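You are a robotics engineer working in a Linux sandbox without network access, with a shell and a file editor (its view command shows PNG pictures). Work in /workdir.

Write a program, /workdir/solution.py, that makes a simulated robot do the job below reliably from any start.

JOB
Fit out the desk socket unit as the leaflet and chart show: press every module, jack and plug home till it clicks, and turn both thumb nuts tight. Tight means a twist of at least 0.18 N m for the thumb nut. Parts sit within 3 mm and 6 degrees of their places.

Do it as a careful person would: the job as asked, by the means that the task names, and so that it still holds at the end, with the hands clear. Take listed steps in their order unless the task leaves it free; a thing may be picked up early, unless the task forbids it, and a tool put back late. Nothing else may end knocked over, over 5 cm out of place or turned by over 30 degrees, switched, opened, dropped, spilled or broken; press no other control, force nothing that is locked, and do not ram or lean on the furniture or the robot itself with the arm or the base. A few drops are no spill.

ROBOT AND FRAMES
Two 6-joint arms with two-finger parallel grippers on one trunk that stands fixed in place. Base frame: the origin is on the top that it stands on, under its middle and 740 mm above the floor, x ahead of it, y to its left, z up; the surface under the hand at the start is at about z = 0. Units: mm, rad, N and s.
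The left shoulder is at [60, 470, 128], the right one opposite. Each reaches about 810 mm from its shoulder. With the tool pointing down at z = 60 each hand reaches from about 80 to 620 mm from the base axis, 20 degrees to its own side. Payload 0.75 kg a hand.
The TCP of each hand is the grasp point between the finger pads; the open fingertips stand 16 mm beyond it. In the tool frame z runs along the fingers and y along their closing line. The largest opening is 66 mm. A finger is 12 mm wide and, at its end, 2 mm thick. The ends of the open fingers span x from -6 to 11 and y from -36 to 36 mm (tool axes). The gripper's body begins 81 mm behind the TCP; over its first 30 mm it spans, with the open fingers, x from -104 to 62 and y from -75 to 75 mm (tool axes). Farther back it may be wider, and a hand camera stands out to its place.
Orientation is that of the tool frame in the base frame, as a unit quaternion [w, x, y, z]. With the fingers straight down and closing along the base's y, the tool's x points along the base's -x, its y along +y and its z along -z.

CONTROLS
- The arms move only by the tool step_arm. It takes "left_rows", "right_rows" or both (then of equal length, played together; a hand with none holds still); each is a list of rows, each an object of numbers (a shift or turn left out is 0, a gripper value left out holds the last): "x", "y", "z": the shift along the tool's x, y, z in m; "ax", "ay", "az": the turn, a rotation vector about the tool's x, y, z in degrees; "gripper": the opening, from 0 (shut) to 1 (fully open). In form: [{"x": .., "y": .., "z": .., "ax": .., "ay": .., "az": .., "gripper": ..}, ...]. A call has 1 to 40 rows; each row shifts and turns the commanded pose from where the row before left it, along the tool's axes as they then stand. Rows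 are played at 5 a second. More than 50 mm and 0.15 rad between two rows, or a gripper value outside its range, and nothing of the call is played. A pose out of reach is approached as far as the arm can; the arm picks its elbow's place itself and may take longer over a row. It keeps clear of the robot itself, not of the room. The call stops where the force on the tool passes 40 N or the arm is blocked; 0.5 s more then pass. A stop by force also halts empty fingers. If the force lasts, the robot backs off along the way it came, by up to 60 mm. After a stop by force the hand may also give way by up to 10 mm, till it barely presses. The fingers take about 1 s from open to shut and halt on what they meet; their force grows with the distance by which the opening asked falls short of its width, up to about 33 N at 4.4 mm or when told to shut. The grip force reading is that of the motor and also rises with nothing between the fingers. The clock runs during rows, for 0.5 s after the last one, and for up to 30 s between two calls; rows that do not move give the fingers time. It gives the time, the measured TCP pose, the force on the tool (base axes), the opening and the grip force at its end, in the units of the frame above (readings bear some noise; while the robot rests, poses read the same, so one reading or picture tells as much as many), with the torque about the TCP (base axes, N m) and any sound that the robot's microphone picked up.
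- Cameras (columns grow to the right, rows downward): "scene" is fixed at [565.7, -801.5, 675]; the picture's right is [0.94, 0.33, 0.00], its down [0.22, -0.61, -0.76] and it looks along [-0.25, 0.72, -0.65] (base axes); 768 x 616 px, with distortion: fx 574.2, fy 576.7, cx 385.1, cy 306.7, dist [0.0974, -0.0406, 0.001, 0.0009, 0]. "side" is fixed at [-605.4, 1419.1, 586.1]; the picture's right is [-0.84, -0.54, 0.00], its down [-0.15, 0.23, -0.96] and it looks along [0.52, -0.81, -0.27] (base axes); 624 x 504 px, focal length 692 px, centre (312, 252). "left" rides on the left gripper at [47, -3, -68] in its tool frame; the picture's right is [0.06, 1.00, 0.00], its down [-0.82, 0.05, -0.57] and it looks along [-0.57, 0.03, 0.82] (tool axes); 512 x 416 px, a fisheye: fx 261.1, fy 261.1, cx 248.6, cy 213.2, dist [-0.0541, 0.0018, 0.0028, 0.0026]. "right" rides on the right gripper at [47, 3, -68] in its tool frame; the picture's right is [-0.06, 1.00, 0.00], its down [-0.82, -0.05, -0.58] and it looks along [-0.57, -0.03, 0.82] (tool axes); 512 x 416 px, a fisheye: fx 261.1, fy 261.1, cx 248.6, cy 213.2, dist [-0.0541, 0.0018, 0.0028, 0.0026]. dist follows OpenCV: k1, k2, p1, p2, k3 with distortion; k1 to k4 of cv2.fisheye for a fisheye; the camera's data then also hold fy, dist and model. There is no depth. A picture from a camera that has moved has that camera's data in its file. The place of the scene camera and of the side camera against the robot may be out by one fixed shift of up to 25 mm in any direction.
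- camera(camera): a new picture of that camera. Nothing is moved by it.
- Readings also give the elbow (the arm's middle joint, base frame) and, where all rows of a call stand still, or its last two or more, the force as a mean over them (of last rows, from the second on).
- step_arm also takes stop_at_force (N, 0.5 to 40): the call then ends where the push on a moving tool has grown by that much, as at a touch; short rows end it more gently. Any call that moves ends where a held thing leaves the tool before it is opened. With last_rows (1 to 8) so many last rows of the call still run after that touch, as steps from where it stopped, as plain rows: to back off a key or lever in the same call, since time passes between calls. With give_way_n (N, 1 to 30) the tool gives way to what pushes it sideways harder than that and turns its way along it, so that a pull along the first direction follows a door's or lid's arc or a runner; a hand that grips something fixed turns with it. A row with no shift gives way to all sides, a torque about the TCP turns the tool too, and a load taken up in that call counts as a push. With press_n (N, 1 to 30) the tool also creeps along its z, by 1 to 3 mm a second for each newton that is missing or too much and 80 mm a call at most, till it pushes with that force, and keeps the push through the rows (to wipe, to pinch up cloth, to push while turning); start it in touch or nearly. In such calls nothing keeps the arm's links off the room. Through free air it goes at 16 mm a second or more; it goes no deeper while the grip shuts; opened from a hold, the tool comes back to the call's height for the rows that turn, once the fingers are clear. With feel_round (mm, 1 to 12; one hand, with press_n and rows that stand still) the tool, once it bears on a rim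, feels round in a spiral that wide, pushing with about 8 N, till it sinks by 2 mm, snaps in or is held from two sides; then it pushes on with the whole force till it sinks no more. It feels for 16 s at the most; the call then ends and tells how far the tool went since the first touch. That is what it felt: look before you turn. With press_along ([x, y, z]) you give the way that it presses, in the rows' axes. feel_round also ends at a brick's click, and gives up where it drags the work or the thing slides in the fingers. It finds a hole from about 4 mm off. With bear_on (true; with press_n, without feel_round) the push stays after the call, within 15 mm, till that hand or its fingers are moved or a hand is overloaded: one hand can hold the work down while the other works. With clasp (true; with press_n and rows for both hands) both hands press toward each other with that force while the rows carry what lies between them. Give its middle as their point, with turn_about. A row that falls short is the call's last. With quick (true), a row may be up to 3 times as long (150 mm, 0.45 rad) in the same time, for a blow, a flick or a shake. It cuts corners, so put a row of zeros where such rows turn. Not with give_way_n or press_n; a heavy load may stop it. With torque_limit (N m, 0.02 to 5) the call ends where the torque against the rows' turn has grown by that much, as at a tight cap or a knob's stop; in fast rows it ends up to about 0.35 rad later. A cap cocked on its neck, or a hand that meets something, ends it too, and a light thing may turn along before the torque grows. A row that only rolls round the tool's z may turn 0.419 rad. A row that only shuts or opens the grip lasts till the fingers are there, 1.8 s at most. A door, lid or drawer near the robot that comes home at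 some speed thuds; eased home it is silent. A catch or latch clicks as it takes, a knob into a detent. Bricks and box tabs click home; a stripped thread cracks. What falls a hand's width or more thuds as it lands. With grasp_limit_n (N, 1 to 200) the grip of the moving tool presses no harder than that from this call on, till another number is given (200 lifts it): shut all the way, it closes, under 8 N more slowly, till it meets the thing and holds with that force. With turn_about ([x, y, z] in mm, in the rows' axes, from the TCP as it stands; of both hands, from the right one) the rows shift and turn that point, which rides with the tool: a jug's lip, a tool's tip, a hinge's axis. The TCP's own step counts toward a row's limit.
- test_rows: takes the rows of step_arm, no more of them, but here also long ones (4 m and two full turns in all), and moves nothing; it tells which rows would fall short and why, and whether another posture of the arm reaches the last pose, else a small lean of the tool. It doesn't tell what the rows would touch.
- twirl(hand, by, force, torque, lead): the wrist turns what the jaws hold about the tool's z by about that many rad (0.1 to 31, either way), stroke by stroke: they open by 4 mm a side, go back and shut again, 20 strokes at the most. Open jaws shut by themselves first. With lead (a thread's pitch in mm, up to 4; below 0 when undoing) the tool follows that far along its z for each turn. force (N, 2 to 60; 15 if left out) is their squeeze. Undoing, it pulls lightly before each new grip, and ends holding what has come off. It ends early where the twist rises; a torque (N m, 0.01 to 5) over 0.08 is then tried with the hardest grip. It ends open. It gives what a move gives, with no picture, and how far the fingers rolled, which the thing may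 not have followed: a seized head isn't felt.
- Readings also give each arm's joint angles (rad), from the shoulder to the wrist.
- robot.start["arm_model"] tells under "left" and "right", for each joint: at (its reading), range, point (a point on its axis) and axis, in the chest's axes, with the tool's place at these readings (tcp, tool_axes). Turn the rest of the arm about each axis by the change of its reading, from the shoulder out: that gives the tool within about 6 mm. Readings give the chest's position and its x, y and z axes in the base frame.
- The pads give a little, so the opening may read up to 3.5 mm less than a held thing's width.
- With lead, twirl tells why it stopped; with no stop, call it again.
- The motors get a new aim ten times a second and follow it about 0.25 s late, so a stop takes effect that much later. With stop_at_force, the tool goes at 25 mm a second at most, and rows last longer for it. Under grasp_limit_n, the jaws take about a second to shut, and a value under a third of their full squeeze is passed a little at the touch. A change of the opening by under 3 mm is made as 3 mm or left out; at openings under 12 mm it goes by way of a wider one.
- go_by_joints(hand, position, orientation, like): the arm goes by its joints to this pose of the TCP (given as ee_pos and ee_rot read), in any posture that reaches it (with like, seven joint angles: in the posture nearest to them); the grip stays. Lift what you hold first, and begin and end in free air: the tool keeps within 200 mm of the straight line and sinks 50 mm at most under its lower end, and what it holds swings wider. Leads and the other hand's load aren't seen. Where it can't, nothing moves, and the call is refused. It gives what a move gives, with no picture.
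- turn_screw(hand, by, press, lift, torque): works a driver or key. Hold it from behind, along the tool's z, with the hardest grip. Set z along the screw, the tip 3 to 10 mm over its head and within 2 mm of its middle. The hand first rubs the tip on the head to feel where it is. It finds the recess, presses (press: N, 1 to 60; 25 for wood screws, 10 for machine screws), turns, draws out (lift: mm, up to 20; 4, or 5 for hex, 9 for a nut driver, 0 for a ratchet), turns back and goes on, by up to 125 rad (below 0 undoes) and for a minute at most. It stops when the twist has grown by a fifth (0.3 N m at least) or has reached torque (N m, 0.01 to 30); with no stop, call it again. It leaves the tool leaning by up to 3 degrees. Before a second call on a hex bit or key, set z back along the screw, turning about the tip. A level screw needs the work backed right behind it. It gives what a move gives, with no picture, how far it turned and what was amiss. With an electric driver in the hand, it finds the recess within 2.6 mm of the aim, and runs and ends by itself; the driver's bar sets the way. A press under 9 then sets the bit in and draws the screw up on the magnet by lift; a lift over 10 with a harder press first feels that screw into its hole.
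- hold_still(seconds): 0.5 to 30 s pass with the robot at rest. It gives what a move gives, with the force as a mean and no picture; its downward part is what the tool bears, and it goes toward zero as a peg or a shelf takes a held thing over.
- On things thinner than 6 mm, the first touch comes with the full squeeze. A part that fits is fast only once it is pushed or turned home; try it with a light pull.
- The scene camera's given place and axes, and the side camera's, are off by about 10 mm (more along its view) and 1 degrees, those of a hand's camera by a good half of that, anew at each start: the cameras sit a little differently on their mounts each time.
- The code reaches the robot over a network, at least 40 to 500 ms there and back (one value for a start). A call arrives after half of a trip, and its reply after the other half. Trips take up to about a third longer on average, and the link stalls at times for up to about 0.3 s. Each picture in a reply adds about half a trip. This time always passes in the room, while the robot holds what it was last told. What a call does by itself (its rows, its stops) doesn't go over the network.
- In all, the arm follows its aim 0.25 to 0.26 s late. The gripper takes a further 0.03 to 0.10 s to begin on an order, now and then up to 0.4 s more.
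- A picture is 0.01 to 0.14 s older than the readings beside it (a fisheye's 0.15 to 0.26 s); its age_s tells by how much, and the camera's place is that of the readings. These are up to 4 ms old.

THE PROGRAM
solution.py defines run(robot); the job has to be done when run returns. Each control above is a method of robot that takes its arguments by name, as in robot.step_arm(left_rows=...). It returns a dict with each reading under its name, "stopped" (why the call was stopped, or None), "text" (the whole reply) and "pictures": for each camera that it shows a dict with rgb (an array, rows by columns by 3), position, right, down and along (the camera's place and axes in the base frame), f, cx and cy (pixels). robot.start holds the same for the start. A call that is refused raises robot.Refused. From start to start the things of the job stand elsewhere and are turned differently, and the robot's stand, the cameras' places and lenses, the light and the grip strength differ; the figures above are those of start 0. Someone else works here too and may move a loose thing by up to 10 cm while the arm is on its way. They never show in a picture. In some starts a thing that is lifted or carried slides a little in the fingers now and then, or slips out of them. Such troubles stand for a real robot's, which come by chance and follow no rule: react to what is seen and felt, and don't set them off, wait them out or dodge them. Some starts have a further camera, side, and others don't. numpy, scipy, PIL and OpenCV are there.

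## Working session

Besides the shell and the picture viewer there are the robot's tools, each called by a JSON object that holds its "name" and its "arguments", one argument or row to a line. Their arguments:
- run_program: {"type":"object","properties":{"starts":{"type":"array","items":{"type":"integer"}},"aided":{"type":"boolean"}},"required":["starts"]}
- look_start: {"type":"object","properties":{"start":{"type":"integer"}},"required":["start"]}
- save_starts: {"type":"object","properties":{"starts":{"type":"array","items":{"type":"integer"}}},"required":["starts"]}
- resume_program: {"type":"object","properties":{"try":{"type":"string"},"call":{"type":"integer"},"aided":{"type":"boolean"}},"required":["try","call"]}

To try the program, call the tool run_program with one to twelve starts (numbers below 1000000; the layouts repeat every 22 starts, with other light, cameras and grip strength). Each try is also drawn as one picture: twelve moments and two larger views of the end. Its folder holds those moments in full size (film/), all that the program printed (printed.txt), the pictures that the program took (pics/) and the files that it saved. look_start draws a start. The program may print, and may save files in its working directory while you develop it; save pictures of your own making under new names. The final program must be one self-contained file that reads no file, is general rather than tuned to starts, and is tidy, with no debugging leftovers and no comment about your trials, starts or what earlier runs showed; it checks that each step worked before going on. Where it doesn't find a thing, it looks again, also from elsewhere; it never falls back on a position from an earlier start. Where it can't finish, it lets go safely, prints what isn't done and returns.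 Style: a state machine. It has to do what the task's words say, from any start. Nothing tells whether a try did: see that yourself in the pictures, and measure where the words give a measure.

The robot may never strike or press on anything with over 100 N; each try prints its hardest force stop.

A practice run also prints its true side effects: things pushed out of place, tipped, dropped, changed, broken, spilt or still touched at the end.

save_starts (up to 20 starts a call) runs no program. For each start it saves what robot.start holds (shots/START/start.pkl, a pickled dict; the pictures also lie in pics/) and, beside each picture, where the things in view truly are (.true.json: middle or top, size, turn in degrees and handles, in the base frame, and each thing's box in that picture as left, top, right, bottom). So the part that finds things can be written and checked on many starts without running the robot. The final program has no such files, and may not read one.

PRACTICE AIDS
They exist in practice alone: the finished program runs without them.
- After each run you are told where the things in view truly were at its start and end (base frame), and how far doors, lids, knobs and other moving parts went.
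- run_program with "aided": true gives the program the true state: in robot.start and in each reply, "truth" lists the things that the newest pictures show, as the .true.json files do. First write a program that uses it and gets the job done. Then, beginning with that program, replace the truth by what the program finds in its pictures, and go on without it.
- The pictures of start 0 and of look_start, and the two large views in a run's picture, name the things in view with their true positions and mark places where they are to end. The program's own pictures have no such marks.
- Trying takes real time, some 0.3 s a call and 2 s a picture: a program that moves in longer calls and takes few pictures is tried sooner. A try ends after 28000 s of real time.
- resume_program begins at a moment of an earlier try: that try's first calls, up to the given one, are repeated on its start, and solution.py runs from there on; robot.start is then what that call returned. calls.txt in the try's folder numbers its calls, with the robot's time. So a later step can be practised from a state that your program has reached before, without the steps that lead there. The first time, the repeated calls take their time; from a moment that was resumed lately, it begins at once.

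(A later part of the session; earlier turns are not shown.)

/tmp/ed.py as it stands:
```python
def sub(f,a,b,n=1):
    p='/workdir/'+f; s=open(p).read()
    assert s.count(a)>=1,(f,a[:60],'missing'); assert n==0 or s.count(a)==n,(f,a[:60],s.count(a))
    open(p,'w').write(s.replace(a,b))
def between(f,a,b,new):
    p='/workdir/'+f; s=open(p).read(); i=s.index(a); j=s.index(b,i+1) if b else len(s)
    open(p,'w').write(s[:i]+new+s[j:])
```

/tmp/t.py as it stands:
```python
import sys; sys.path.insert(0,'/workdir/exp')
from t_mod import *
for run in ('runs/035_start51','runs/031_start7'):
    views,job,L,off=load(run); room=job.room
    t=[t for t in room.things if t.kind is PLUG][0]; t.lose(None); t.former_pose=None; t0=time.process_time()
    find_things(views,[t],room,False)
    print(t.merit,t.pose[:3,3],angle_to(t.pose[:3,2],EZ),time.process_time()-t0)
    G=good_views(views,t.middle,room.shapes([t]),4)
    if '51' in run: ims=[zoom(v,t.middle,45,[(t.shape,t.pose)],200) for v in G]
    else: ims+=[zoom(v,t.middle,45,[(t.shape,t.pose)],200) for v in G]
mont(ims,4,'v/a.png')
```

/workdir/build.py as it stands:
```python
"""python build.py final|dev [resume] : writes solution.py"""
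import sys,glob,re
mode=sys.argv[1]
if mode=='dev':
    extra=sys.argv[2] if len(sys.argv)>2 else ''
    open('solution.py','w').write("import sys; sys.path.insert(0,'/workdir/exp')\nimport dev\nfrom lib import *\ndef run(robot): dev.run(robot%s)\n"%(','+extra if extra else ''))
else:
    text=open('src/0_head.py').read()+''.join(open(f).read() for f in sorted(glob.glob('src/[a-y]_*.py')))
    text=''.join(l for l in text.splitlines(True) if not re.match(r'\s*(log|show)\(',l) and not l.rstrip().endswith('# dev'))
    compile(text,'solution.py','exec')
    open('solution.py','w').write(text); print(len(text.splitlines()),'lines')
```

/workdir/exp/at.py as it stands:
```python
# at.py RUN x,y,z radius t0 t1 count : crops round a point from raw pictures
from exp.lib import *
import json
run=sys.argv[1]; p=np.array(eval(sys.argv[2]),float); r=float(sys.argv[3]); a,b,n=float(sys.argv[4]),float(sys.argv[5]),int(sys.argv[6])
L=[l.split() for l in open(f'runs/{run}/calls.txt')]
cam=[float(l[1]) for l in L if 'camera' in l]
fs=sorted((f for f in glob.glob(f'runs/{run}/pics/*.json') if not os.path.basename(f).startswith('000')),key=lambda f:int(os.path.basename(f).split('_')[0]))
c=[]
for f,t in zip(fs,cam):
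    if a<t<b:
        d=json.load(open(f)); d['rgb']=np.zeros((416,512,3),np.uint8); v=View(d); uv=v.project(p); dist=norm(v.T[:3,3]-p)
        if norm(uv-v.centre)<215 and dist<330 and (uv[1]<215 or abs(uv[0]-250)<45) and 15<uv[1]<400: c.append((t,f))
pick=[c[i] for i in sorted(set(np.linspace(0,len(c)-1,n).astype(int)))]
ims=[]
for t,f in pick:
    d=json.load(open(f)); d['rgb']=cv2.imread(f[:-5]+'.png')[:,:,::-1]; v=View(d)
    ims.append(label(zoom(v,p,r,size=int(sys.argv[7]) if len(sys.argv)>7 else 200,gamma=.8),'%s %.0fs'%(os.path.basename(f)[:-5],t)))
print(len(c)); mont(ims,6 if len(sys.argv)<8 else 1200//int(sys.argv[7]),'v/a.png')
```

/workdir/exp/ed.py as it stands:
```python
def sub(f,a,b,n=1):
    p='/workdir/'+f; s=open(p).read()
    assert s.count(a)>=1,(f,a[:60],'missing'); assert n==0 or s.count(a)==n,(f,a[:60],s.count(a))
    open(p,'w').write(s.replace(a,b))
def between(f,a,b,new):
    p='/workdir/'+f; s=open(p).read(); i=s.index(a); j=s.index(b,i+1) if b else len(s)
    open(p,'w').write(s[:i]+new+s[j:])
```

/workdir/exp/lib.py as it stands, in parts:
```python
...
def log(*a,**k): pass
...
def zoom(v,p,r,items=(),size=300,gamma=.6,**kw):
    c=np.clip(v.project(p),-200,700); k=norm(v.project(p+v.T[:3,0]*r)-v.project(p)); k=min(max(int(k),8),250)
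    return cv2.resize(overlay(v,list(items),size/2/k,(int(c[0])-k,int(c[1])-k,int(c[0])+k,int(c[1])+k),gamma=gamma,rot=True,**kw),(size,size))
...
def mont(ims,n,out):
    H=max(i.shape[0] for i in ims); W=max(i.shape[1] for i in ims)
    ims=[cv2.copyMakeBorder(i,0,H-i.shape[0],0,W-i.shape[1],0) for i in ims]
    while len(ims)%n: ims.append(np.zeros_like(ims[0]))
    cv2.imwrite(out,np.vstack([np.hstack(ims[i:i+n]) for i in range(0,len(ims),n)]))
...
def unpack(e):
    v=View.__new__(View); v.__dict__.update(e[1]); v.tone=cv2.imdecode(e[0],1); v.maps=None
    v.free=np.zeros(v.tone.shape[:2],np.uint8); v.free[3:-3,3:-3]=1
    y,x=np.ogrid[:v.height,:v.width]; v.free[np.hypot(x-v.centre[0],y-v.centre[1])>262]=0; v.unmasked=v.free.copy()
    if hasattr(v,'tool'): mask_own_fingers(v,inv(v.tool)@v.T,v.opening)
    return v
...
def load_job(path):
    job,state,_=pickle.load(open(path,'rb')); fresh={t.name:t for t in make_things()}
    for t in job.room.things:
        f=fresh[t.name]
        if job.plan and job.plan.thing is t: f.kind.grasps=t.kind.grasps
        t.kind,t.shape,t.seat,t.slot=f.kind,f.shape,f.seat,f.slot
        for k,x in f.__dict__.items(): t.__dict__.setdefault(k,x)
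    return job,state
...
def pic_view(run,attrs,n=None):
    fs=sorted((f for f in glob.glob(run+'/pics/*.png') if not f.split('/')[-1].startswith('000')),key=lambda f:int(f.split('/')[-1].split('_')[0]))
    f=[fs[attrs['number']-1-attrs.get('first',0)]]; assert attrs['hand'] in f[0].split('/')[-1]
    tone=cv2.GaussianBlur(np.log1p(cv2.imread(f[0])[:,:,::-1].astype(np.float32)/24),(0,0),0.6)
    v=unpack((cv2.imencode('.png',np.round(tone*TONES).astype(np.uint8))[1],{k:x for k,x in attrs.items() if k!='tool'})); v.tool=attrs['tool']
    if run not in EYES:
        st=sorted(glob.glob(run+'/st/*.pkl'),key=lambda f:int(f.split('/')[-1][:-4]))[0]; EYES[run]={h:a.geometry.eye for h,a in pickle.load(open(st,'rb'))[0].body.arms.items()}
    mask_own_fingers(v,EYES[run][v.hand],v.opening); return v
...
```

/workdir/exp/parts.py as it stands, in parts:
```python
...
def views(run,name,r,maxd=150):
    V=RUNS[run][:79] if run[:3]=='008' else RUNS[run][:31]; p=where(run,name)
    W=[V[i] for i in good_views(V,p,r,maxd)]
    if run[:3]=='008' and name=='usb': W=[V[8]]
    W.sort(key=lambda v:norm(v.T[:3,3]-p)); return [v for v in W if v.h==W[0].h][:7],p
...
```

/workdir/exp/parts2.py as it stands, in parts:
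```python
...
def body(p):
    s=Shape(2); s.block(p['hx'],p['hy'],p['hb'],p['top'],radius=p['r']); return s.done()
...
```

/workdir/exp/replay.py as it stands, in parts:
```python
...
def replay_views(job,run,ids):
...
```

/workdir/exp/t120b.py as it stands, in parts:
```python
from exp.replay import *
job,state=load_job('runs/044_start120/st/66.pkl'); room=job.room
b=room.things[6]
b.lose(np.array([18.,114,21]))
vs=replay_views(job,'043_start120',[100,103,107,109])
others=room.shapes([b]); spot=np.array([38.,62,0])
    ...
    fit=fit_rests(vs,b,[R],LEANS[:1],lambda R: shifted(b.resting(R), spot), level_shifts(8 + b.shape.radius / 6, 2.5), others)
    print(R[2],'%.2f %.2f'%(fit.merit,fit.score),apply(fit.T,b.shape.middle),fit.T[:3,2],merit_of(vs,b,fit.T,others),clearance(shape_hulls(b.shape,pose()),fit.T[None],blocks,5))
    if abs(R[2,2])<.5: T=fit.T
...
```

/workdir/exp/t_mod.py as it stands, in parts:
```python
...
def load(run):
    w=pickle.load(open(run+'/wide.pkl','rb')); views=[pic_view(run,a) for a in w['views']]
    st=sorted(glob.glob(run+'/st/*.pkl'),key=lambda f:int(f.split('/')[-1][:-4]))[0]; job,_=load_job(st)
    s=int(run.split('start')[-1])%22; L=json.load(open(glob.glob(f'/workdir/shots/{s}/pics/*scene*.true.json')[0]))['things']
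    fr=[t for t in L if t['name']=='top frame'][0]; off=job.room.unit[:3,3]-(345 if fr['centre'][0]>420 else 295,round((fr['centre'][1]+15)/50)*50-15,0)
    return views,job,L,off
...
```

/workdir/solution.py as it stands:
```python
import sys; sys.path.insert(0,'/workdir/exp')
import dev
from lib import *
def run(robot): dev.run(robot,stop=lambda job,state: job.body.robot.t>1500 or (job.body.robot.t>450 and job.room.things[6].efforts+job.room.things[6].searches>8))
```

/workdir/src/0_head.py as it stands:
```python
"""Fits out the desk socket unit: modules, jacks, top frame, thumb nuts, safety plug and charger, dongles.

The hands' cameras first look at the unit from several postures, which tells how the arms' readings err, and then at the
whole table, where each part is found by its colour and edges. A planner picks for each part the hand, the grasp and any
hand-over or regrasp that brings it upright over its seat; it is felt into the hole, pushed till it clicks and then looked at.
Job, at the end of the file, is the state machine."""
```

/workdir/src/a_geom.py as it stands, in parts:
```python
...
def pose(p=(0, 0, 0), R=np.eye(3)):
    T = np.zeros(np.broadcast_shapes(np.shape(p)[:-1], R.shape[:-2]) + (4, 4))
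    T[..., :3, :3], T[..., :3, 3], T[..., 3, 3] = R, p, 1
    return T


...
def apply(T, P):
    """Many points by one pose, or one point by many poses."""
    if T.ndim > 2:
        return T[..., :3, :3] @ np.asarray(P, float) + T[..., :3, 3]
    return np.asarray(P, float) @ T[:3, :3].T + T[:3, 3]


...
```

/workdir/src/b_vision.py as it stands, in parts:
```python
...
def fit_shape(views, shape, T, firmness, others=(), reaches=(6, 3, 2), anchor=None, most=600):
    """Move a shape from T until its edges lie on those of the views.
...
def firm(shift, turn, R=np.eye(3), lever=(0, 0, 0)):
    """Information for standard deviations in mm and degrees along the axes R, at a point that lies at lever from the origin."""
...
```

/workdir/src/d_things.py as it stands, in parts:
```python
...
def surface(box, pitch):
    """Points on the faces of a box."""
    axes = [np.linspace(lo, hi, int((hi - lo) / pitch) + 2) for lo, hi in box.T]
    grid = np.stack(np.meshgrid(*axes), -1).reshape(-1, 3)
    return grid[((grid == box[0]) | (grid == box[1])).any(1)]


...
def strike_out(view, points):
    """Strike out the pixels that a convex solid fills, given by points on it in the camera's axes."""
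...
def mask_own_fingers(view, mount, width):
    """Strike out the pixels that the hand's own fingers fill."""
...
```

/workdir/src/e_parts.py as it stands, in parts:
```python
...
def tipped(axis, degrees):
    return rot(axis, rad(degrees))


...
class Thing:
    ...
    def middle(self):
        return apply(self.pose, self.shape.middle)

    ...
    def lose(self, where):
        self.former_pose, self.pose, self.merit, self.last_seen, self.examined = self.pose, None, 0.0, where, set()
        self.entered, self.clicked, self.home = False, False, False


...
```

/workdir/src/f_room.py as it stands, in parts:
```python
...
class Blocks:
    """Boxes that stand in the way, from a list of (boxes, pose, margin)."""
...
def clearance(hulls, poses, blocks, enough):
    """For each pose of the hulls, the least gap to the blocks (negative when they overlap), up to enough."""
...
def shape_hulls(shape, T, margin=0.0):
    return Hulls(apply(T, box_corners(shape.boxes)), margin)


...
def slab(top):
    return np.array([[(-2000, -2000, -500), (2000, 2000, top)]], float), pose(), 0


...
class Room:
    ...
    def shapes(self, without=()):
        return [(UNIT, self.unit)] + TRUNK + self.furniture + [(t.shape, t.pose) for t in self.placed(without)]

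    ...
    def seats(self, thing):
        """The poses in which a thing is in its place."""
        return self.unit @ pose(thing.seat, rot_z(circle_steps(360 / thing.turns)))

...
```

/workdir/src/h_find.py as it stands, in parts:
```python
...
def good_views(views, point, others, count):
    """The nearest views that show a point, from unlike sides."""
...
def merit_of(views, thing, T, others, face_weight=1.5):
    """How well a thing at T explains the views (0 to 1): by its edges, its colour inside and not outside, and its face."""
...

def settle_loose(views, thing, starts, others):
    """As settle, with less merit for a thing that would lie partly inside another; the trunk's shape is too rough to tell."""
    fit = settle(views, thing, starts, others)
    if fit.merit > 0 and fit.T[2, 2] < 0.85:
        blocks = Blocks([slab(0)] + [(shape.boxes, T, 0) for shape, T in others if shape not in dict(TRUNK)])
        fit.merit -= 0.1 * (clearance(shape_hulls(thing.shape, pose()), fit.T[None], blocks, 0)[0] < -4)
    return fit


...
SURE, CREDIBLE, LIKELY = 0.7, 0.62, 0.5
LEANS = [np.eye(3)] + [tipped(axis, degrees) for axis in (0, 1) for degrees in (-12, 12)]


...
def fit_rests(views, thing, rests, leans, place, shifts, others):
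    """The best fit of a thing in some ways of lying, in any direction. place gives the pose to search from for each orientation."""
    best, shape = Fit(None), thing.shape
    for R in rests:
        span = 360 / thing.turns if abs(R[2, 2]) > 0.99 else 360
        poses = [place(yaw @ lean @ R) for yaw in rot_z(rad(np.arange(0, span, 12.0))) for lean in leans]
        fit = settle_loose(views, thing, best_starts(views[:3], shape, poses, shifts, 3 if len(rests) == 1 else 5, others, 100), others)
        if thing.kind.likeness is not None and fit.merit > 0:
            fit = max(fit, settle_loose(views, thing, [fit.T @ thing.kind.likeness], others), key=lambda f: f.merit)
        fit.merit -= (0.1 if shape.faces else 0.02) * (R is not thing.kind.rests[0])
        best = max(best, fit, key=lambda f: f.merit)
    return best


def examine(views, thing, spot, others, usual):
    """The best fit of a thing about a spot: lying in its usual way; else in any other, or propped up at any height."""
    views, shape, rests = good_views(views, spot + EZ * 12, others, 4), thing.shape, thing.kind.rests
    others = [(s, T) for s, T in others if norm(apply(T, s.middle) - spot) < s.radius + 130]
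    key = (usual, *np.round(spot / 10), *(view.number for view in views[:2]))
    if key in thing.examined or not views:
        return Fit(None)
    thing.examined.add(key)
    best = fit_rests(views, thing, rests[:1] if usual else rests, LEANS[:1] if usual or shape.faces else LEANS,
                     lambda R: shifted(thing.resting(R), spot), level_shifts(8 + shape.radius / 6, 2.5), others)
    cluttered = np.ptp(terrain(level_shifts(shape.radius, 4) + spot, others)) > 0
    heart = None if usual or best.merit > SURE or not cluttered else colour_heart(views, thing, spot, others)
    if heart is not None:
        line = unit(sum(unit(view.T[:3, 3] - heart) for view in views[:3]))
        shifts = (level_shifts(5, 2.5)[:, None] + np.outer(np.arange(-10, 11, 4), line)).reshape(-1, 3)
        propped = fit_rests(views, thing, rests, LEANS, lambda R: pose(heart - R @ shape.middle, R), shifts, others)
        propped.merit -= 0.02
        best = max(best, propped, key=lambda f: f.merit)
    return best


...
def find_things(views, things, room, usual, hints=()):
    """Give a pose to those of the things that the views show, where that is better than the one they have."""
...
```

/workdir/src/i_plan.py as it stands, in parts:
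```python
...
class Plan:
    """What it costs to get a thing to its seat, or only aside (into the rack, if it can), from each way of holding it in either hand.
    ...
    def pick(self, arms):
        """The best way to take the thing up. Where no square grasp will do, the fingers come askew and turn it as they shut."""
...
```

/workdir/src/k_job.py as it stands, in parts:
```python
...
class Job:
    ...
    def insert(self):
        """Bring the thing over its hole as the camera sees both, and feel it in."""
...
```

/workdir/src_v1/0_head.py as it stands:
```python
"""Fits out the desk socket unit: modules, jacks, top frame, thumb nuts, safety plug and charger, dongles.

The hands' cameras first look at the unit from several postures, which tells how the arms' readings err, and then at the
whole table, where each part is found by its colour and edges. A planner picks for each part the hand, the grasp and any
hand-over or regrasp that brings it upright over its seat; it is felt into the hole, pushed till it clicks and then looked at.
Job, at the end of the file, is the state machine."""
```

```bash
cd /workdir; for r in 031_start2 035_start46 039_start90; do tail -2 runs/$r/printed.txt | cut -c1-200; grep -E "seek.*charger| unit " runs/$r/log.txt | head -6 | cut -c1-160; grep -A14 -m1 "APPROACH charger" runs/$r/log.txt | grep -E "pick|lying|shut|load" | cut -c1-160; done; python exp/at.py 044_start112 282,-15,20 50 0 260 12 200
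```

```text
Not done: purple jack, green jack, yellow jack, orange jack, top frame, left thumb nut, right thumb nut, safety plug, charger, receiver, memory stick, video dongle
65 138 24 unit [344.3 -66.5 0.0] ((charger, 0.58))
65 138 36 seek 30 ((charger, 0.58, [280.0 -15.0 15.0]))
65 138 37 seek 30 ((charger, 0.61, [280.0 -15.0 15.0]))
68 177 38 seek 31 ((charger, 0.59, [280.0 -15.0 15.0]))
70 180 40 seek 32 ((charger, 0.59, [280.0 -15.0 16.0]))
73 196 42 seek 33 ((charger, 0.59, [280.0 -15.0 16.0]))
Every part has clicked home and both thumb nuts are tight.
65 152 23 unit [344.0 -66.6 0.0] ((charger, 0.56))
65 152 31 seek 30 ((charger, 0.61, [281.0 -15.0 18.0]))
65 152 32 seek 30 ((charger, 0.63, [281.0 -15.0 18.0]))
998 2327 85 seek 0 ((charger, 0.00, None))
1000 2329 85 seek 1 ((charger, 0.00, None))
1002 2336 89 seek 2 ((charger, 0.69, [434.0 64.0 25.0]))
987 2306 84   pick 4.1 right site 29.0 35.8 open 51.8 tilt 16 skew 0 [281.4 -15.1 18.5]
989 2312 85   lying 0.55 0.33 [0.2 -0.8 0.0 0.0 -0.0 -0.4]
989 2312 85   pick 3.8 right site 29.0 35.8 open 51.8 tilt 16 skew 0 [281.6 -16.1 18.5]
992 2315 85   lying 0.52 0.32 [-0.0 -0.2 -0.1 -0.2 -0.0 1.1]
995 2321 85   shut 23.1 35.8 [-0.1 -1.3 -0.1]
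Every part has clicked home and both thumb nuts are tight.
65 130 23 unit [343.8 -67.0 0.0] ((charger, 0.57))
65 130 45 seek 30 ((charger, 0.64, [300.0 -19.0 21.0]))
69 170 57 seek 32 ((charger, 0.60, [281.0 -16.0 14.0]))
73 196 70 seek 34 ((charger, 0.61, [117.0 -110.0 48.0]))
77 221 81 seek 36 ((charger, 0.58, [117.0 -109.0 48.0]))
80 239 82 seek 37 ((charger, 0.58, [117.0 -109.0 48.0]))
1014 2274 172   pick 5.3 right site 29.0 35.8 open 51.8 tilt 16 skew 0 [117.4 -109.7 46.9]
1016 2278 172   lying 0.02 0.02 [0.0 -0.3 -0.0 0.0 0.0 0.0]
16
```

View /workdir/v/a.png

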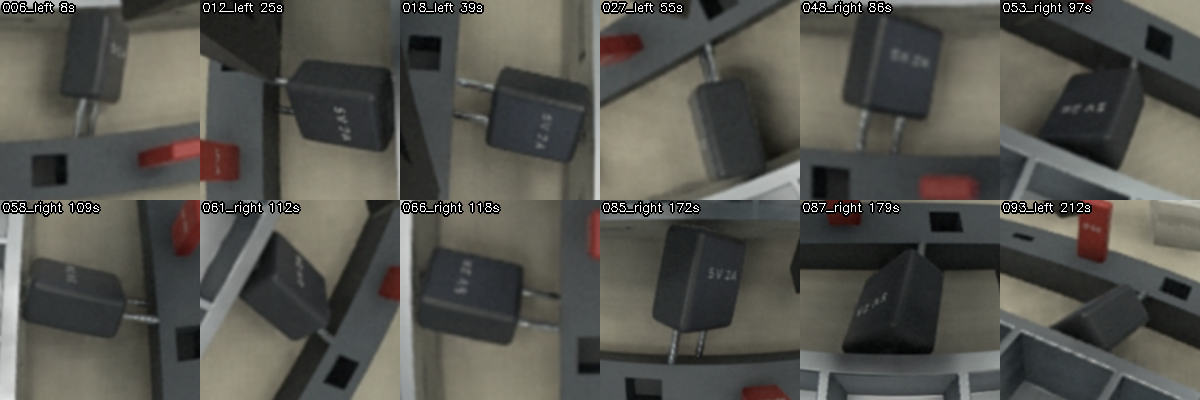

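```bash
cd /workdir; grep -n "def unpack\|def pack\|def load_views\|def load_job\|^def " exp/lib.py; cat > exp/t112.py <<'E'
from exp.lib import *
import exp.lib as L, time
run=sys.argv[1]
n=min(int(f.split('/')[-1][:-4]) for f in glob.glob(f'runs/{run}/st/*.pkl'))
job,state=load_job(f'runs/{run}/st/{n}.pkl'); room=job.room
c=next(t for t in room.things if t.name=='charger')
vs=[]
with open(f'runs/{run}/views.pkl','rb') as f:
    for k in range(int(sys.argv[2])):
        d=pickle.load(f); v=unpack(d); vs.append(v)
for n in (30,len(vs)):
    c.lose(None); c.former_pose=None; t=time.time()
    find_things(vs[:n],[c],room,False,[])
    print(n,'%.2f'%c.merit,None if c.pose is None else (c.middle,c.pose[2,:3]),'%.0fs'%(time.time()-t))
if c.pose is not None:
    near=good_views(vs,c.middle+EZ*12,room.shapes([c]),4)
    mont([zoom(v,c.middle,45,[(c.shape,c.pose)],size=300) for v in near],4,'v/a.png')
    for t in room.things:
        if t.kind is MODULE or t.kind is JACK or t.kind is FRAME: t.pose,t.home=room.seats(t)[0],True
    plan=Plan(job.body,c); p=plan.pick(job.arms); print('pick',p.cost,p.arm.hand,plan.grasps.points[p.number],plan.grasps.widths[p.number],(p.pose@p.tool)[:3,2],p.opening)
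E
python exp/t112.py 044_start112 32
```

```text
2:def log(*a,**k): pass
3:def show(*a,**k): pass
6:def tool(p,yaw=0,tilt=0,roll=0): return pose(p,rot_z(rad(yaw))@rot_y(rad(tilt))@rot_x(rad(roll))@DOWN)
7:def bgr(v): return np.clip(24*np.expm1(v.tone[:,:,::-1]/TONES),0,255).astype(np.uint8)
8:def overlay(v,items,s=2,box=None,gamma=1.0,rot=False,mask=False):
21:def zoom(v,p,r,items=(),size=300,gamma=.6,**kw):
24:def label(im,t):
28:def mont(ims,n,out):
33:def extra(text): return ' | '.join(l for l in text.split('\n') if l.strip() and not re.match(r'(t:|stops so far|left_|right_|chest|(left|right) joints allow)',l))
34:def pack(v): return (cv2.imencode('.png',v.tone)[1],{k:x for k,x in v.__dict__.items() if k not in('tone','free','unmasked','maps')})
35:def unpack(e):
41:def rectify(v,z,xr,yr,s=1):
45:def load_job(path):
54:def pic_view(run,attrs,n=None):
62:def read_shows(run):
67:def plots(panels,cols,out='/workdir/v/a.png',w=500,h=200):Traceback (most recent call last):
  File "/workdir/exp/t112.py", line 10, in <module>
    d=pickle.load(f); v=unpack(d); vs.append(v)
                        ~~~~~~^^^
  File "/workdir/exp/lib.py", line 36, in unpack
    v=View.__new__(View); v.__dict__.update(e[1]); v.tone=cv2.imdecode(e[0],1); v.maps=None
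                                            ~^^^
KeyError: 1
```

```bash
cd /workdir; sed -n 35,66p exp/lib.py; grep -l "views.pkl" exp/*.py | head -3; grep -h -B1 -A4 "views.pkl" $(grep -l "views.pkl" exp/*.py | grep -v -e dev.py -e t112 | head -1)
```

```text
def unpack(e):
    v=View.__new__(View); v.__dict__.update(e[1]); v.tone=cv2.imdecode(e[0],1); v.maps=None
    v.free=np.zeros(v.tone.shape[:2],np.uint8); v.free[3:-3,3:-3]=1
    y,x=np.ogrid[:v.height,:v.width]; v.free[np.hypot(x-v.centre[0],y-v.centre[1])>262]=0; v.unmasked=v.free.copy()
    if hasattr(v,'tool'): mask_own_fingers(v,inv(v.tool)@v.T,v.opening)
    return v
def rectify(v,z,xr,yr,s=1):
    X,Y=np.meshgrid(np.arange(xr[1],xr[0],-1/s),np.arange(yr[1],yr[0],-1/s),indexing='ij'); uv=v.project(np.stack([X,Y,X*0+z],-1))
    return (sample(bgr(v),uv)*v.is_free(uv)[...,None]).astype(np.uint8)
KINDS='MODULE JACK FRAME NUT PLUG CHARGER STICK RECEIVER DONGLE'.split()
def load_job(path):
    job,state,_=pickle.load(open(path,'rb')); fresh={t.name:t for t in make_things()}
    for t in job.room.things:
        f=fresh[t.name]
        if job.plan and job.plan.thing is t: f.kind.grasps=t.kind.grasps
        t.kind,t.shape,t.seat,t.slot=f.kind,f.shape,f.seat,f.slot
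        for k,x in f.__dict__.items(): t.__dict__.setdefault(k,x)
    return job,state
EYES={}
def pic_view(run,attrs,n=None):
    fs=sorted((f for f in glob.glob(run+'/pics/*.png') if not f.split('/')[-1].startswith('000')),key=lambda f:int(f.split('/')[-1].split('_')[0]))
    f=[fs[attrs['number']-1-attrs.get('first',0)]]; assert attrs['hand'] in f[0].split('/')[-1]
    tone=cv2.GaussianBlur(np.log1p(cv2.imread(f[0])[:,:,::-1].astype(np.float32)/24),(0,0),0.6)
    v=unpack((cv2.imencode('.png',np.round(tone*TONES).astype(np.uint8))[1],{k:x for k,x in attrs.items() if k!='tool'})); v.tool=attrs['tool']
    if run not in EYES:
        st=sorted(glob.glob(run+'/st/*.pkl'),key=lambda f:int(f.split('/')[-1][:-4]))[0]; EYES[run]={h:a.geometry.eye for h,a in pickle.load(open(st,'rb'))[0].body.arms.items()}
    mask_own_fingers(v,EYES[run][v.hand],v.opening); return v
def read_shows(run):
    out=[]; f=open(run+'/shows.pkl','rb')
    while True:
        try: out.append(pickle.load(f))
        except EOFError: return out
exp/dev.py
exp/lab.py
exp/t112.py
    def finish(s):
        pickle.dump(s.views,open('views.pkl','wb'))
        if s.ims: mont(s.ims,5,'mont.png')
    def hop(s,arm,T,z=150,**k):
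        C=arm.tool; P=[shifted(C,EZ*max(0,z-C[2,3])),shifted(T,EZ*max(0,z-T[2,3])),T]
        s.follow({arm:arm.sweep([q for q in map(arm.geometry.joints,P) if q is not None])},**k)
```

```bash
cd /workdir; sed -i "s#v=unpack(d)#v=pic_view('runs/'+run,d); v.free=v.unmasked.copy(); mask_own_fingers(v,job.body.arms[v.hand].geometry.eye,v.opening); [strike_out(v, apply(inv(v.T) @ T, surface(box + [[-m], [m]], 25))) for boxes,T,m in v.limbs for box in boxes]#" exp/t112.py; python exp/t112.py 044_start112 32
cat > /tmp/e.py <<'E'
import sys; sys.path.insert(0,'exp')
from ed import sub
sub('src/h_find.py','''LEANS = [np.eye(3)] + [tipped(axis, degrees) for axis in (0, 1) for degrees in (-12, 12)]
''','''LEANS, STEEP_LEANS = ([np.eye(3)] + [tipped(axis, degrees * way) for axis in (0, 1) for way in (-1, 1)] for degrees in (12, 40))
''')
sub('src/h_find.py','''        propped = fit_rests(views, thing, rests, LEANS, lambda R: pose(heart - R @ shape.middle, R), shifts, others)
        propped.merit -= 0.02
        best = max(best, propped, key=lambda f: f.merit)
''','''        for leans in (LEANS, STEEP_LEANS[1:]):
            if best.merit < SURE:
                propped = fit_rests(views, thing, rests, leans, lambda R: pose(heart - R @ shape.middle, R), shifts, others)
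                propped.merit -= 0.02
                best = max(best, propped, key=lambda f: f.merit)
''')
E
python /tmp/e.py;  python exp/t112.py 044_start112 32
```

```text
30 0.63 (array([281.55, -15.66,  18.72]), array([-0.96, -0.26,  0.14])) 20s
32 0.58 (array([234.08, 117.69,   2.  ]), array([0.01, 0.  , 1.  ])) 20s
30 0.66 (array([281.15, -17.26,  23.8 ]), array([ 0.58, -0.81,  0.1 ])) 24s
32 0.64 (array([280.92, -17.44,  23.14]), array([ 0.6 , -0.79,  0.14])) 27s
pick 10.067389864141731 left [ 0.  0. 29.] 22.6 [ 0.15 -0.6  -0.79] 35.1Traceback (most recent call last):
  File "/workdir/exp/t112.py", line 17, in <module>
    mont([zoom(v,c.middle,45,[(c.shape,c.pose)],size=300) for v in near],4,'v/a.png')
    ~~~~^^^^^^^^^^^^^^^^^^^^^^^^^^^^^^^^^^^^^^^^^^^^^^^^^^^^^^^^^^^^^^^^^^^^^^^^^^^^^
  File "/workdir/exp/lib.py", line 29, in mont
    H=max(i.shape[0] for i in ims); W=max(i.shape[1] for i in ims)
ValueError: max() iterable argument is empty
```

View /workdir/v/a.png

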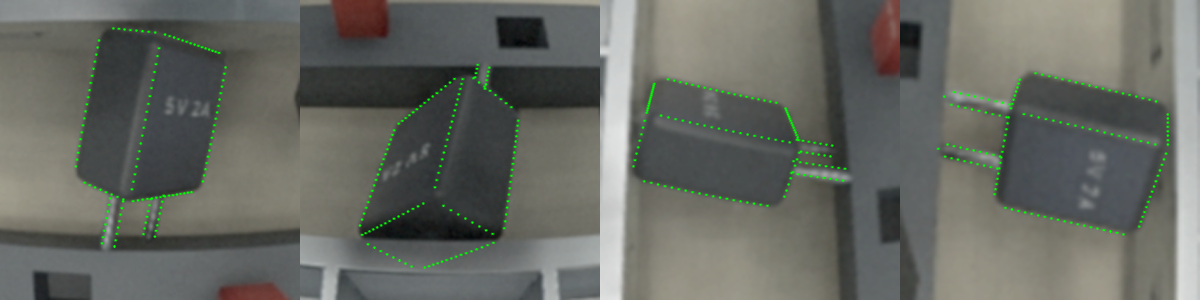

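```bash
cd /workdir; cat > /tmp/e.py <<'E'
import sys; sys.path.insert(0,'exp')
from ed import sub
sub('src/h_find.py','''    if fit.merit > 0 and fit.T[2, 2] < 0.85:
        blocks = Blocks([slab(0)] + [(shape.boxes, T, 0) for shape, T in others if shape not in dict(TRUNK)])
''','''    if fit.merit > 0:
        blocks = Blocks([slab(0)] + [(shape.boxes, T, 0) for shape, T in others if fit.T[2, 2] < 0.85 and shape not in dict(TRUNK)])
''')
sub('src/h_find.py','''    """As settle, with less merit for a thing that would lie partly inside another; the trunk's shape is too rough to tell."""''',
'''    """As settle, with less merit for a thing that would lie partly inside the table or, unless upright, inside another.

    The trunk's shape is too rough to tell by."""''')
E
python /tmp/e.py; ls runs/{031_start2,035_start46,039_start90}/views.pkl; (python exp/t112.py 039_start90 32 2>&1 | tail -3) & (sed 's#v/a.png#v/b.png#' exp/t112.py > /tmp/t.py; PYTHONPATH=. python /tmp/t.py 035_start46 32 2>&1 | tail -3); wait
cat > exp/t120c.py <<'E'
from exp.replay import *
import exp.lib as L
job,state=load_job('runs/044_start120/st/66.pkl'); room=job.room
b=room.things[6]
vs=replay_views(job,'043_start120',[100,103,107,109])
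G=find_things.__globals__; f0=G['settle_loose']
def sl(views,thing,starts,others):
    fit=f0(views,thing,starts,others)
    if fit.T is not None: print('   ',len(views),'%.2f %.2f'%(fit.merit,fit.score),apply(fit.T,thing.shape.middle),fit.T[:3,2])
    return fit
G['settle_loose']=sl
b.lose(np.array([18.,114,21])); find_things(vs,[b],room,False,[]); print(b.merit)
E
python exp/t120c.py | head -24
```

```text
runs/039_start90/views.pkl
  File "/workdir/src/a_geom.py", line 8, in <module>
    import cv2
ModuleNotFoundError: No module named 'cv2'
30 0.72 (array([280.58, -17.12,  23.12]), array([-0.59,  0.79,  0.17])) 7s
32 0.60 (array([281.5 , -16.98,  24.58]), array([-0.61,  0.79,  0.05])) 27s
pick 8.696433682107886 left [ 0.  0. 29.] 22.6 [ 0.16 -0.64 -0.75] 38.6
    4 0.01 0.09 [ 16.05 115.67  21.14] [-0.  0.  1.]
    4 0.62 0.33 [35.86 61.06 20.89] [-0.    0.01  1.  ]
    4 0.63 0.33 [35.84 60.94 20.82] [-0.    0.02  1.  ]
    4 0.65 0.54 [38.41 61.3  22.55] [-0.28 -0.96  0.07]
    4 0.65 0.55 [38.4  61.32 22.47] [-0.28 -0.96  0.06]
    4 0.65 0.55 [38.41 61.27 22.58] [-0.28 -0.96  0.07]
    4 0.65 0.54 [38.39 61.31 22.45] [-0.28 -0.96  0.06]
    4 0.53 0.29 [37.8  62.51 21.44] [-0.01 -0.   -1.  ]
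    4 0.55 0.32 [37.76 62.61 21.93] [-0.02 -0.   -1.  ]
    4 0.52 0.28 [34.97 59.65 16.56] [-0.01  0.    1.  ]
    4 0.52 0.28 [34.89 59.61 16.09] [-0.    0.01  1.  ]
    4 0.65 0.50 [38.18 61.19 21.64] [-0.28 -0.96  0.06]
    4 0.65 0.53 [38.33 61.39 22.04] [-0.28 -0.96  0.06]
    4 0.63 0.46 [38.21 61.59 21.43] [-0.29 -0.96  0.06]
    4 0.65 0.53 [38.33 61.47 21.93] [-0.29 -0.96  0.05]
    4 0.54 0.36 [36.9  60.69 16.96] [-0.01 -0.02 -1.  ]
    4 0.55 0.37 [36.87 60.63 16.95] [-0.01 -0.02 -1.  ]
    4 0.49 0.23 [36.82 53.71 24.49] [0.19 0.62 0.76]
    4 0.50 0.25 [36.63 53.79 24.34] [0.19 0.62 0.76]
    4 0.49 0.20 [39.5  55.41 36.05] [-0.14 -0.71  0.69]
    4 0.49 0.20 [39.4  55.22 35.97] [-0.14 -0.71  0.69]
    4 0.51 0.26 [35.32 56.6  16.98] [ 0.22  0.78 -0.59]
    4 0.51 0.27 [35.39 56.49 16.87] [ 0.21  0.78 -0.59]
    4 0.49 0.28 [32.74 61.81 17.22] [ 0.6  -0.21 -0.77]ls: cannot access 'runs/031_start2/views.pkl': No such file or directory
ls: cannot access 'runs/035_start46/views.pkl': No such file or directory
```

```bash
cd /workdir; cat > /tmp/e.py <<'E'
import sys; sys.path.insert(0,'exp')
from ed import sub
sub('src/h_find.py','''    best, shape = Fit(None), thing.shape
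    for R in rests:''','''    best, shape = Fit(None), thing.shape
    unlikely = 0.02 if not shape.faces else 0.1 if thing.last_seen is None else 0.06
    for R in rests:''')
sub('src/h_find.py','''(0.1 if shape.faces else 0.02) * (R is not''','''unlikely * (R is not''')
E
python /tmp/e.py; cat >> exp/t112.py <<'E'
    job,state=load_job(f'runs/{run}/st/'+sorted(os.listdir(f'runs/{run}/st'),key=lambda s:int(s[:-4]))[0]); room=job.room
    others=room.shapes([t for t in room.things if t.name=='charger'])
    print('raw %.2f'%merit_of(near,c,c.pose,others),[round(float(merit_of([v],c,c.pose,others)),2) for v in near],[round(float(fit_shape([v],c.shape,c.pose,firm(.7,.2),others,reaches=(3,)).score),2) for v in near])
    for i,(s,T) in enumerate([(None,None)]+others[:1]): print(clearance(shape_hulls(c.shape,pose()),c.pose[None],Blocks([slab(0) if s is None else (s.boxes,T,0)]),5))
E
python exp/t112.py 039_start90 32 2>&1 | tail -6 & (sleep 1; python exp/t112.py 044_start112 32 2>&1 | tail -6 > /tmp/o); wait; cat /tmp/o; python exp/t120c.py | tail -1
```

```text
30 0.72 (array([280.58, -17.12,  23.12]), array([-0.59,  0.79,  0.17])) 8s
32 0.60 (array([281.5 , -16.98,  24.58]), array([-0.61,  0.79,  0.05])) 31s
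pick 8.696433682107886 left [ 0.  0. 29.] 22.6 [ 0.16 -0.64 -0.75] 38.6
raw 0.66 [0.64, 0.63, 0.67, 0.65] [0.51, 0.66, 0.58, 0.49]
[2.95]
[-2.13]
30 0.66 (array([281.15, -17.26,  23.8 ]), array([ 0.58, -0.81,  0.1 ])) 29s
32 0.64 (array([280.92, -17.44,  23.14]), array([ 0.6 , -0.79,  0.14])) 29s
pick 10.067389864141731 left [ 0.  0. 29.] 22.6 [ 0.15 -0.6  -0.79] 35.1
raw 0.70 [0.7, 0.64, 0.7, 0.71] [0.74, 0.66, 0.62, 0.68]
[0.56]
[-0.38]
0.5678129513794294
```

```bash
cd /workdir; cat > exp/t120d.py <<'E'
from exp.replay import *
job,state=load_job('runs/044_start120/st/66.pkl'); room=job.room
G=type(room).shapes.__globals__; print(G is find_things.__globals__)
b=room.things[6]
vs=replay_views(job,'043_start120',[100,103,107,109,113])
for n in (2,4,5):
    b.lose(np.array([18.,114,21])); G['find_things'](vs[:n],[b],room,False,[]); print(n,b.merit,b.middle,b.pose[:3,2])
plan=G['Plan'](job.body,b); p=plan.pick(job.arms); print(p.cost)
E
python exp/t120d.py
```

```text
False
2 0.6230803345004547 [38.48 61.66 22.51] [-0.29 -0.96  0.05]
4 0.6847151350671958 [38.48 61.54 22.5 ] [-0.29 -0.96  0.05]
5 0.6983340576242212 [38.5 61.6 22.4] [-0.28 -0.96  0.05]
12.116637766421421
```

```bash
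cd /workdir; cat > exp/treg.py <<'E'
import sys; sys.path.insert(0,'exp')
from lib import *
import lib,time
runs=[r for r in sorted(glob.glob('runs/03[89]_start*')) if os.path.exists(r+'/views.pkl') and os.path.isdir(r+'/st') and os.listdir(r+'/st')]
for r in runs[int(sys.argv[1])::2]:
    line=next((l for l in open(r+'/log.txt') if ' unit ' in l),'')
    names=re.findall(r'\(([a-z ]+), [\d.]+\)',line)
    if not names: continue
    n=min(int(f[:-4]) for f in os.listdir(r+'/st')); job,state=load_job(f'{r}/st/{n}.pkl'); room=job.room
    vs=[]
    try:
      with open(r+'/views.pkl','rb') as f:
        for k in range(32):
            try: d=pickle.load(f)
            except EOFError: break
            if d['call']>n: break
            v=pic_view(r,d); v.free=v.unmasked.copy(); mask_own_fingers(v,job.body.arms[v.hand].geometry.eye,v.opening)
            [strike_out(v, apply(inv(v.T) @ T, surface(box + [[-m], [m]], 25))) for boxes,T,m in v.limbs for box in boxes]; vs.append(v)
    except Exception as e: print(r,'skip',repr(e)[:60]); continue
    for t in (t for t in room.things if t.name in names):
        old=(t.pose,t.merit); t.lose(None); t.former_pose=None; t0=time.time()
        find_things(vs,[t],room,False,[])
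        print(r[5:],len(vs),t.name,'old %.2f'%old[1],None if old[0] is None else (apply(old[0],t.shape.middle).round(),old[0][2,:3]),'new %.2f'%t.merit,None if t.pose is None else (t.middle.round(),t.pose[2,:3]),'%.0fs'%(time.time()-t0),flush=True)
        t.pose,t.merit=old
E
(timeout 280 python exp/treg.py 0 > /tmp/o0 2>&1 &  timeout 280 python exp/treg.py 1 > /tmp/o1 2>&1; wait); cat /tmp/o0 /tmp/o1 | sed 's/array//g' | cut -c1-190
```

```text
038_start71 30 top frame old 0.66 (([402.,  36.,  17.]), ([0.02, 0.  , 1.  ])) new 0.00 None 0s
038_start78 30 receiver old 0.69 (([ 331., -248.,    5.]), ([-1.  ,  0.1 ,  0.01])) new 0.68 (([ 324., -255.,    6.]), ([-0.97, -0.2 ,  0.17])) 26s
038_start82 30 top frame old 0.70 (([398.,  32.,  16.]), ([ 0.01, -0.  ,  1.  ])) new 0.00 None 0s
038_start86 32 switch old 0.71 (([ 279., -150.,   24.]), ([-0., -0.,  1.])) new 0.70 (([ 279., -150.,   24.]), ([-0., -0.,  1.])) 15s
038_start86 32 white carrier old 0.83 (([486., 265.,  22.]), ([ 0.  , -0.01,  1.  ])) new 0.52 (([ 547., -399.,   21.]), ([-0.,  0.,  1.])) 8s
039_start89 30 safety plug old 0.79 (([ 356., -238.,   14.]), ([-0.73,  0.2 ,  0.65])) new 0.79 (([ 356., -238.,   14.]), ([-0.73,  0.2 ,  0.65])) 5s
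039_start89 30 receiver old 0.67 (([ 349., -101.,    8.]), ([-0.99, -0.01,  0.15])) new 0.58 (([ 106., -380.,    4.]), ([-1.,  0.,  0.])) 21s
039_start91 30 safety plug old 0.81 (([212.,  32.,  13.]), ([-0.74, -0.  ,  0.67])) new 0.81 (([212.,  32.,  13.]), ([-0.74, -0.  ,  0.67])) 3s
038_start67 30 safety plug old 0.79 (([ 356., -238.,   14.]), ([-0.73,  0.21,  0.65])) new 0.79 (([ 356., -238.,   14.]), ([-0.73,  0.21,  0.65])) 4s
038_start67 30 receiver old 0.68 (([ 348., -101.,    9.]), ([-1.  , -0.02,  0.05])) new 0.52 (([524., 260.,   5.]), ([-0.98,  0.21,  0.  ])) 9s
038_start73 30 safety plug old 0.83 (([248.,   5.,  24.]), ([0.  , 0.03, 1.  ])) new 0.83 (([248.,   5.,  24.]), ([0.  , 0.03, 1.  ])) 8s
038_start81 32 white carrier old 0.90 (([303., 183.,  21.]), ([0., 0., 1.])) new 0.58 (([ 563., -471.,   21.]), ([-0.,  0.,  1.])) 7s
038_start84 30 receiver old 0.70 (([288.,   0.,   5.]), ([-0.98, -0.21,  0.  ])) new 0.70 (([288.,   0.,   5.]), ([-0.98, -0.21,  0.  ])) 3s
039_start90 32 charger old 0.58 (([ 117., -110.,   47.]), ([-0.99, -0.16,  0.03])) new 0.60 (([281., -17.,  25.]), ([-0.61,  0.79,  0.05])) 32s
039_start92 30 top frame old 0.68 (([394.,  33.,  17.]), ([0., 0., 1.])) new 0.00 None 0s
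039_start95 30 safety plug old 0.80 (([247.,   5.,  24.]), ([-0.  ,  0.01,  1.  ])) new 0.80 (([247.,   5.,  24.]), ([-0.  ,  0.01,  1.  ])) 8s
```

```bash
cd /workdir; sed -e 's#range(32)#range(60)#' -e "s#find_things(vs,\[t\],room,False,\[\])#find_things(vs,[t],room,False,[apply(room.unit,(0,bay_y(k),4)) for k in range(1,8)])#" -e "s#^for r in runs\[int(sys.argv\[1\])::2\]:#for r in ['runs/'+x for x in sys.argv[1:]]:#" exp/treg.py > exp/treg2.py; (timeout 250 python exp/treg2.py 038_start86 039_start89 > /tmp/o0 2>&1 &  timeout 250 python exp/treg2.py 038_start81 038_start67 > /tmp/o1 2>&1; wait); cat /tmp/o0 /tmp/o1 | sed 's/array//g' | cut -c1-190
```

```text
038_start86 41 switch old 0.71 (([ 279., -150.,   24.]), ([-0., -0.,  1.])) new 0.70 (([ 279., -150.,   24.]), ([-0.,  0.,  1.])) 12s
038_start86 41 white carrier old 0.83 (([486., 265.,  22.]), ([ 0.  , -0.01,  1.  ])) new 0.83 (([486., 265.,  22.]), ([ 0.  , -0.01,  1.  ])) 3s
039_start89 30 safety plug old 0.79 (([ 356., -238.,   14.]), ([-0.73,  0.2 ,  0.65])) new 0.79 (([ 356., -238.,   14.]), ([-0.73,  0.2 ,  0.65])) 6s
039_start89 30 receiver old 0.67 (([ 349., -101.,    8.]), ([-0.99, -0.01,  0.15])) new 0.63 (([ 349., -101.,    8.]), ([-0.99, -0.01,  0.15])) 20s
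038_start81 37 white carrier old 0.90 (([303., 183.,  21.]), ([0., 0., 1.])) new 0.90 (([303., 183.,  21.]), ([0., 0., 1.])) 6s
038_start67 30 safety plug old 0.79 (([ 356., -238.,   14.]), ([-0.73,  0.21,  0.65])) new 0.79 (([ 356., -238.,   14.]), ([-0.73,  0.21,  0.65])) 6s
038_start67 30 receiver old 0.68 (([ 348., -101.,    9.]), ([-1.  , -0.02,  0.05])) new 0.65 (([ 349., -101.,    9.]), ([-1.  , -0.02,  0.05])) 10s
```

```bash
cd /workdir; python build.py final && python exp/lint.py; diff old/solution_GOOD_043.py solution.py; cp -r src old/src_1835; cp solution.py old/solution_045.py
```

```text
2949 lines
unused top ['run']
unused attrs []
longest [146, 147, 147, 148, 148] 0
1655c1655,1657
<     """As settle, with less merit for a thing that would lie partly inside another."""
---
>     """As settle, with less merit for a thing that would lie partly inside the table or, unless upright, inside another.
> 
>     The trunk's shape is too rough to tell by."""
1657,1658c1659,1660
<     if fit.merit > 0 and fit.T[2, 2] < 0.85:
<         blocks = Blocks([slab(0)] + [(shape.boxes, T, 0) for shape, T in others])
---
>     if fit.merit > 0:
>         blocks = Blocks([slab(0)] + [(shape.boxes, T, 0) for shape, T in others if fit.T[2, 2] < 0.85 and shape not in dict(TRUNK)])
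1674c1676
< LEANS = [np.eye(3)] + [tipped(axis, degrees) for axis in (0, 1) for degrees in (-12, 12)]
---
> LEANS, STEEP_LEANS = ([np.eye(3)] + [tipped(axis, degrees * way) for axis in (0, 1) for way in (-1, 1)] for degrees in (12, 40))
1688a1691
>     unlikely = 0.02 if not shape.faces else 0.1 if thing.last_seen is None else 0.06
1695c1698
<         fit.merit -= (0.1 if shape.faces else 0.02) * (R is not thing.kind.rests[0])
---
>         fit.merit -= unlikely * (R is not thing.kind.rests[0])
1715,1717c1718,1722
<         propped = fit_rests(views, thing, rests, LEANS, lambda R: pose(heart - R @ shape.middle, R), shifts, others)
<         propped.merit -= 0.02
<         best = max(best, propped, key=lambda f: f.merit)
---
>         for leans in (LEANS, STEEP_LEANS[1:]):
>             if best.merit < SURE:
>                 propped = fit_rests(views, thing, rests, leans, lambda R: pose(heart - R @ shape.middle, R), shifts, others)
>                 propped.merit -= 0.02
>                 best = max(best, propped, key=lambda f: f.merit)
2639,2640c2644,2645
<     def is_in(self, arm, seat):
<         """Whether the held thing has clicked, or is seen to have entered its hole. Sets its pose if so."""
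---
>     def is_in(self, arm, seat, felt):
>         """Whether the held thing has clicked, or else has entered its hole both by the height felt and as seen. Sets its pose if so."""
2651,2652c2656,2659
<             height = (in_hole.T - seat)[2, 3] if in_hole.merit > max(in_hand - 0.02, 0.68) else off[2]
<             if height > thing.kind.depth - np.clip(0.33 * thing.kind.depth, 3, 9):
---
>             seen = (in_hole.T - seat)[2, 3]
>             trusted = in_hole.merit > max(in_hand - 0.02, 0.68) or (in_hole.merit > CREDIBLE and abs(seen - felt) < 4 and seen < off[2])
>             height = seen if trusted else off[2]
>             if max(height, felt - 1) > thing.kind.depth - np.clip(0.33 * thing.kind.depth, 3, 9):
2676c2683,2684
<             if self.is_in(arm, seat):
---
>             height = (arm.tool @ arm.grasp - found)[2, 3]
>             if self.is_in(arm, seat, height):
2679c2687
<             thing.misses, height = thing.misses + 1, (arm.tool @ arm.grasp - found)[2, 3]
---
>             thing.misses += 1
```

```bash
cd /workdir; cat > /tmp/e.py <<'E'
import sys; sys.path.insert(0,'exp')
from ed import sub
sub('src/h_find.py','''LEANS, STEEP_LEANS = ([np.eye(3)] + [tipped(axis, degrees * way) for axis in (0, 1) for way in (-1, 1)] for degrees in (12, 40))
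''','''LEANS = [np.eye(3)] + [tipped(axis, degrees) for axis in (0, 1) for degrees in (-12, 12)]
STEEP_LEANS = [tipped(axis, degrees) for axis in (0, 1) for degrees in (-40, 40)]
''')
sub('src/h_find.py','STEEP_LEANS[1:]','STEEP_LEANS')
E
python /tmp/e.py; python build.py final && python exp/lint.py; rm -r old/src_1835; cp -r src old/src_1835; cp solution.py old/solution_045.py; python -c "import solution; print(len(solution.STEEP_LEANS))"
```

```text
2950 lines
unused top ['run']
unused attrs []
longest [146, 147, 147, 148, 148] 0
4
```

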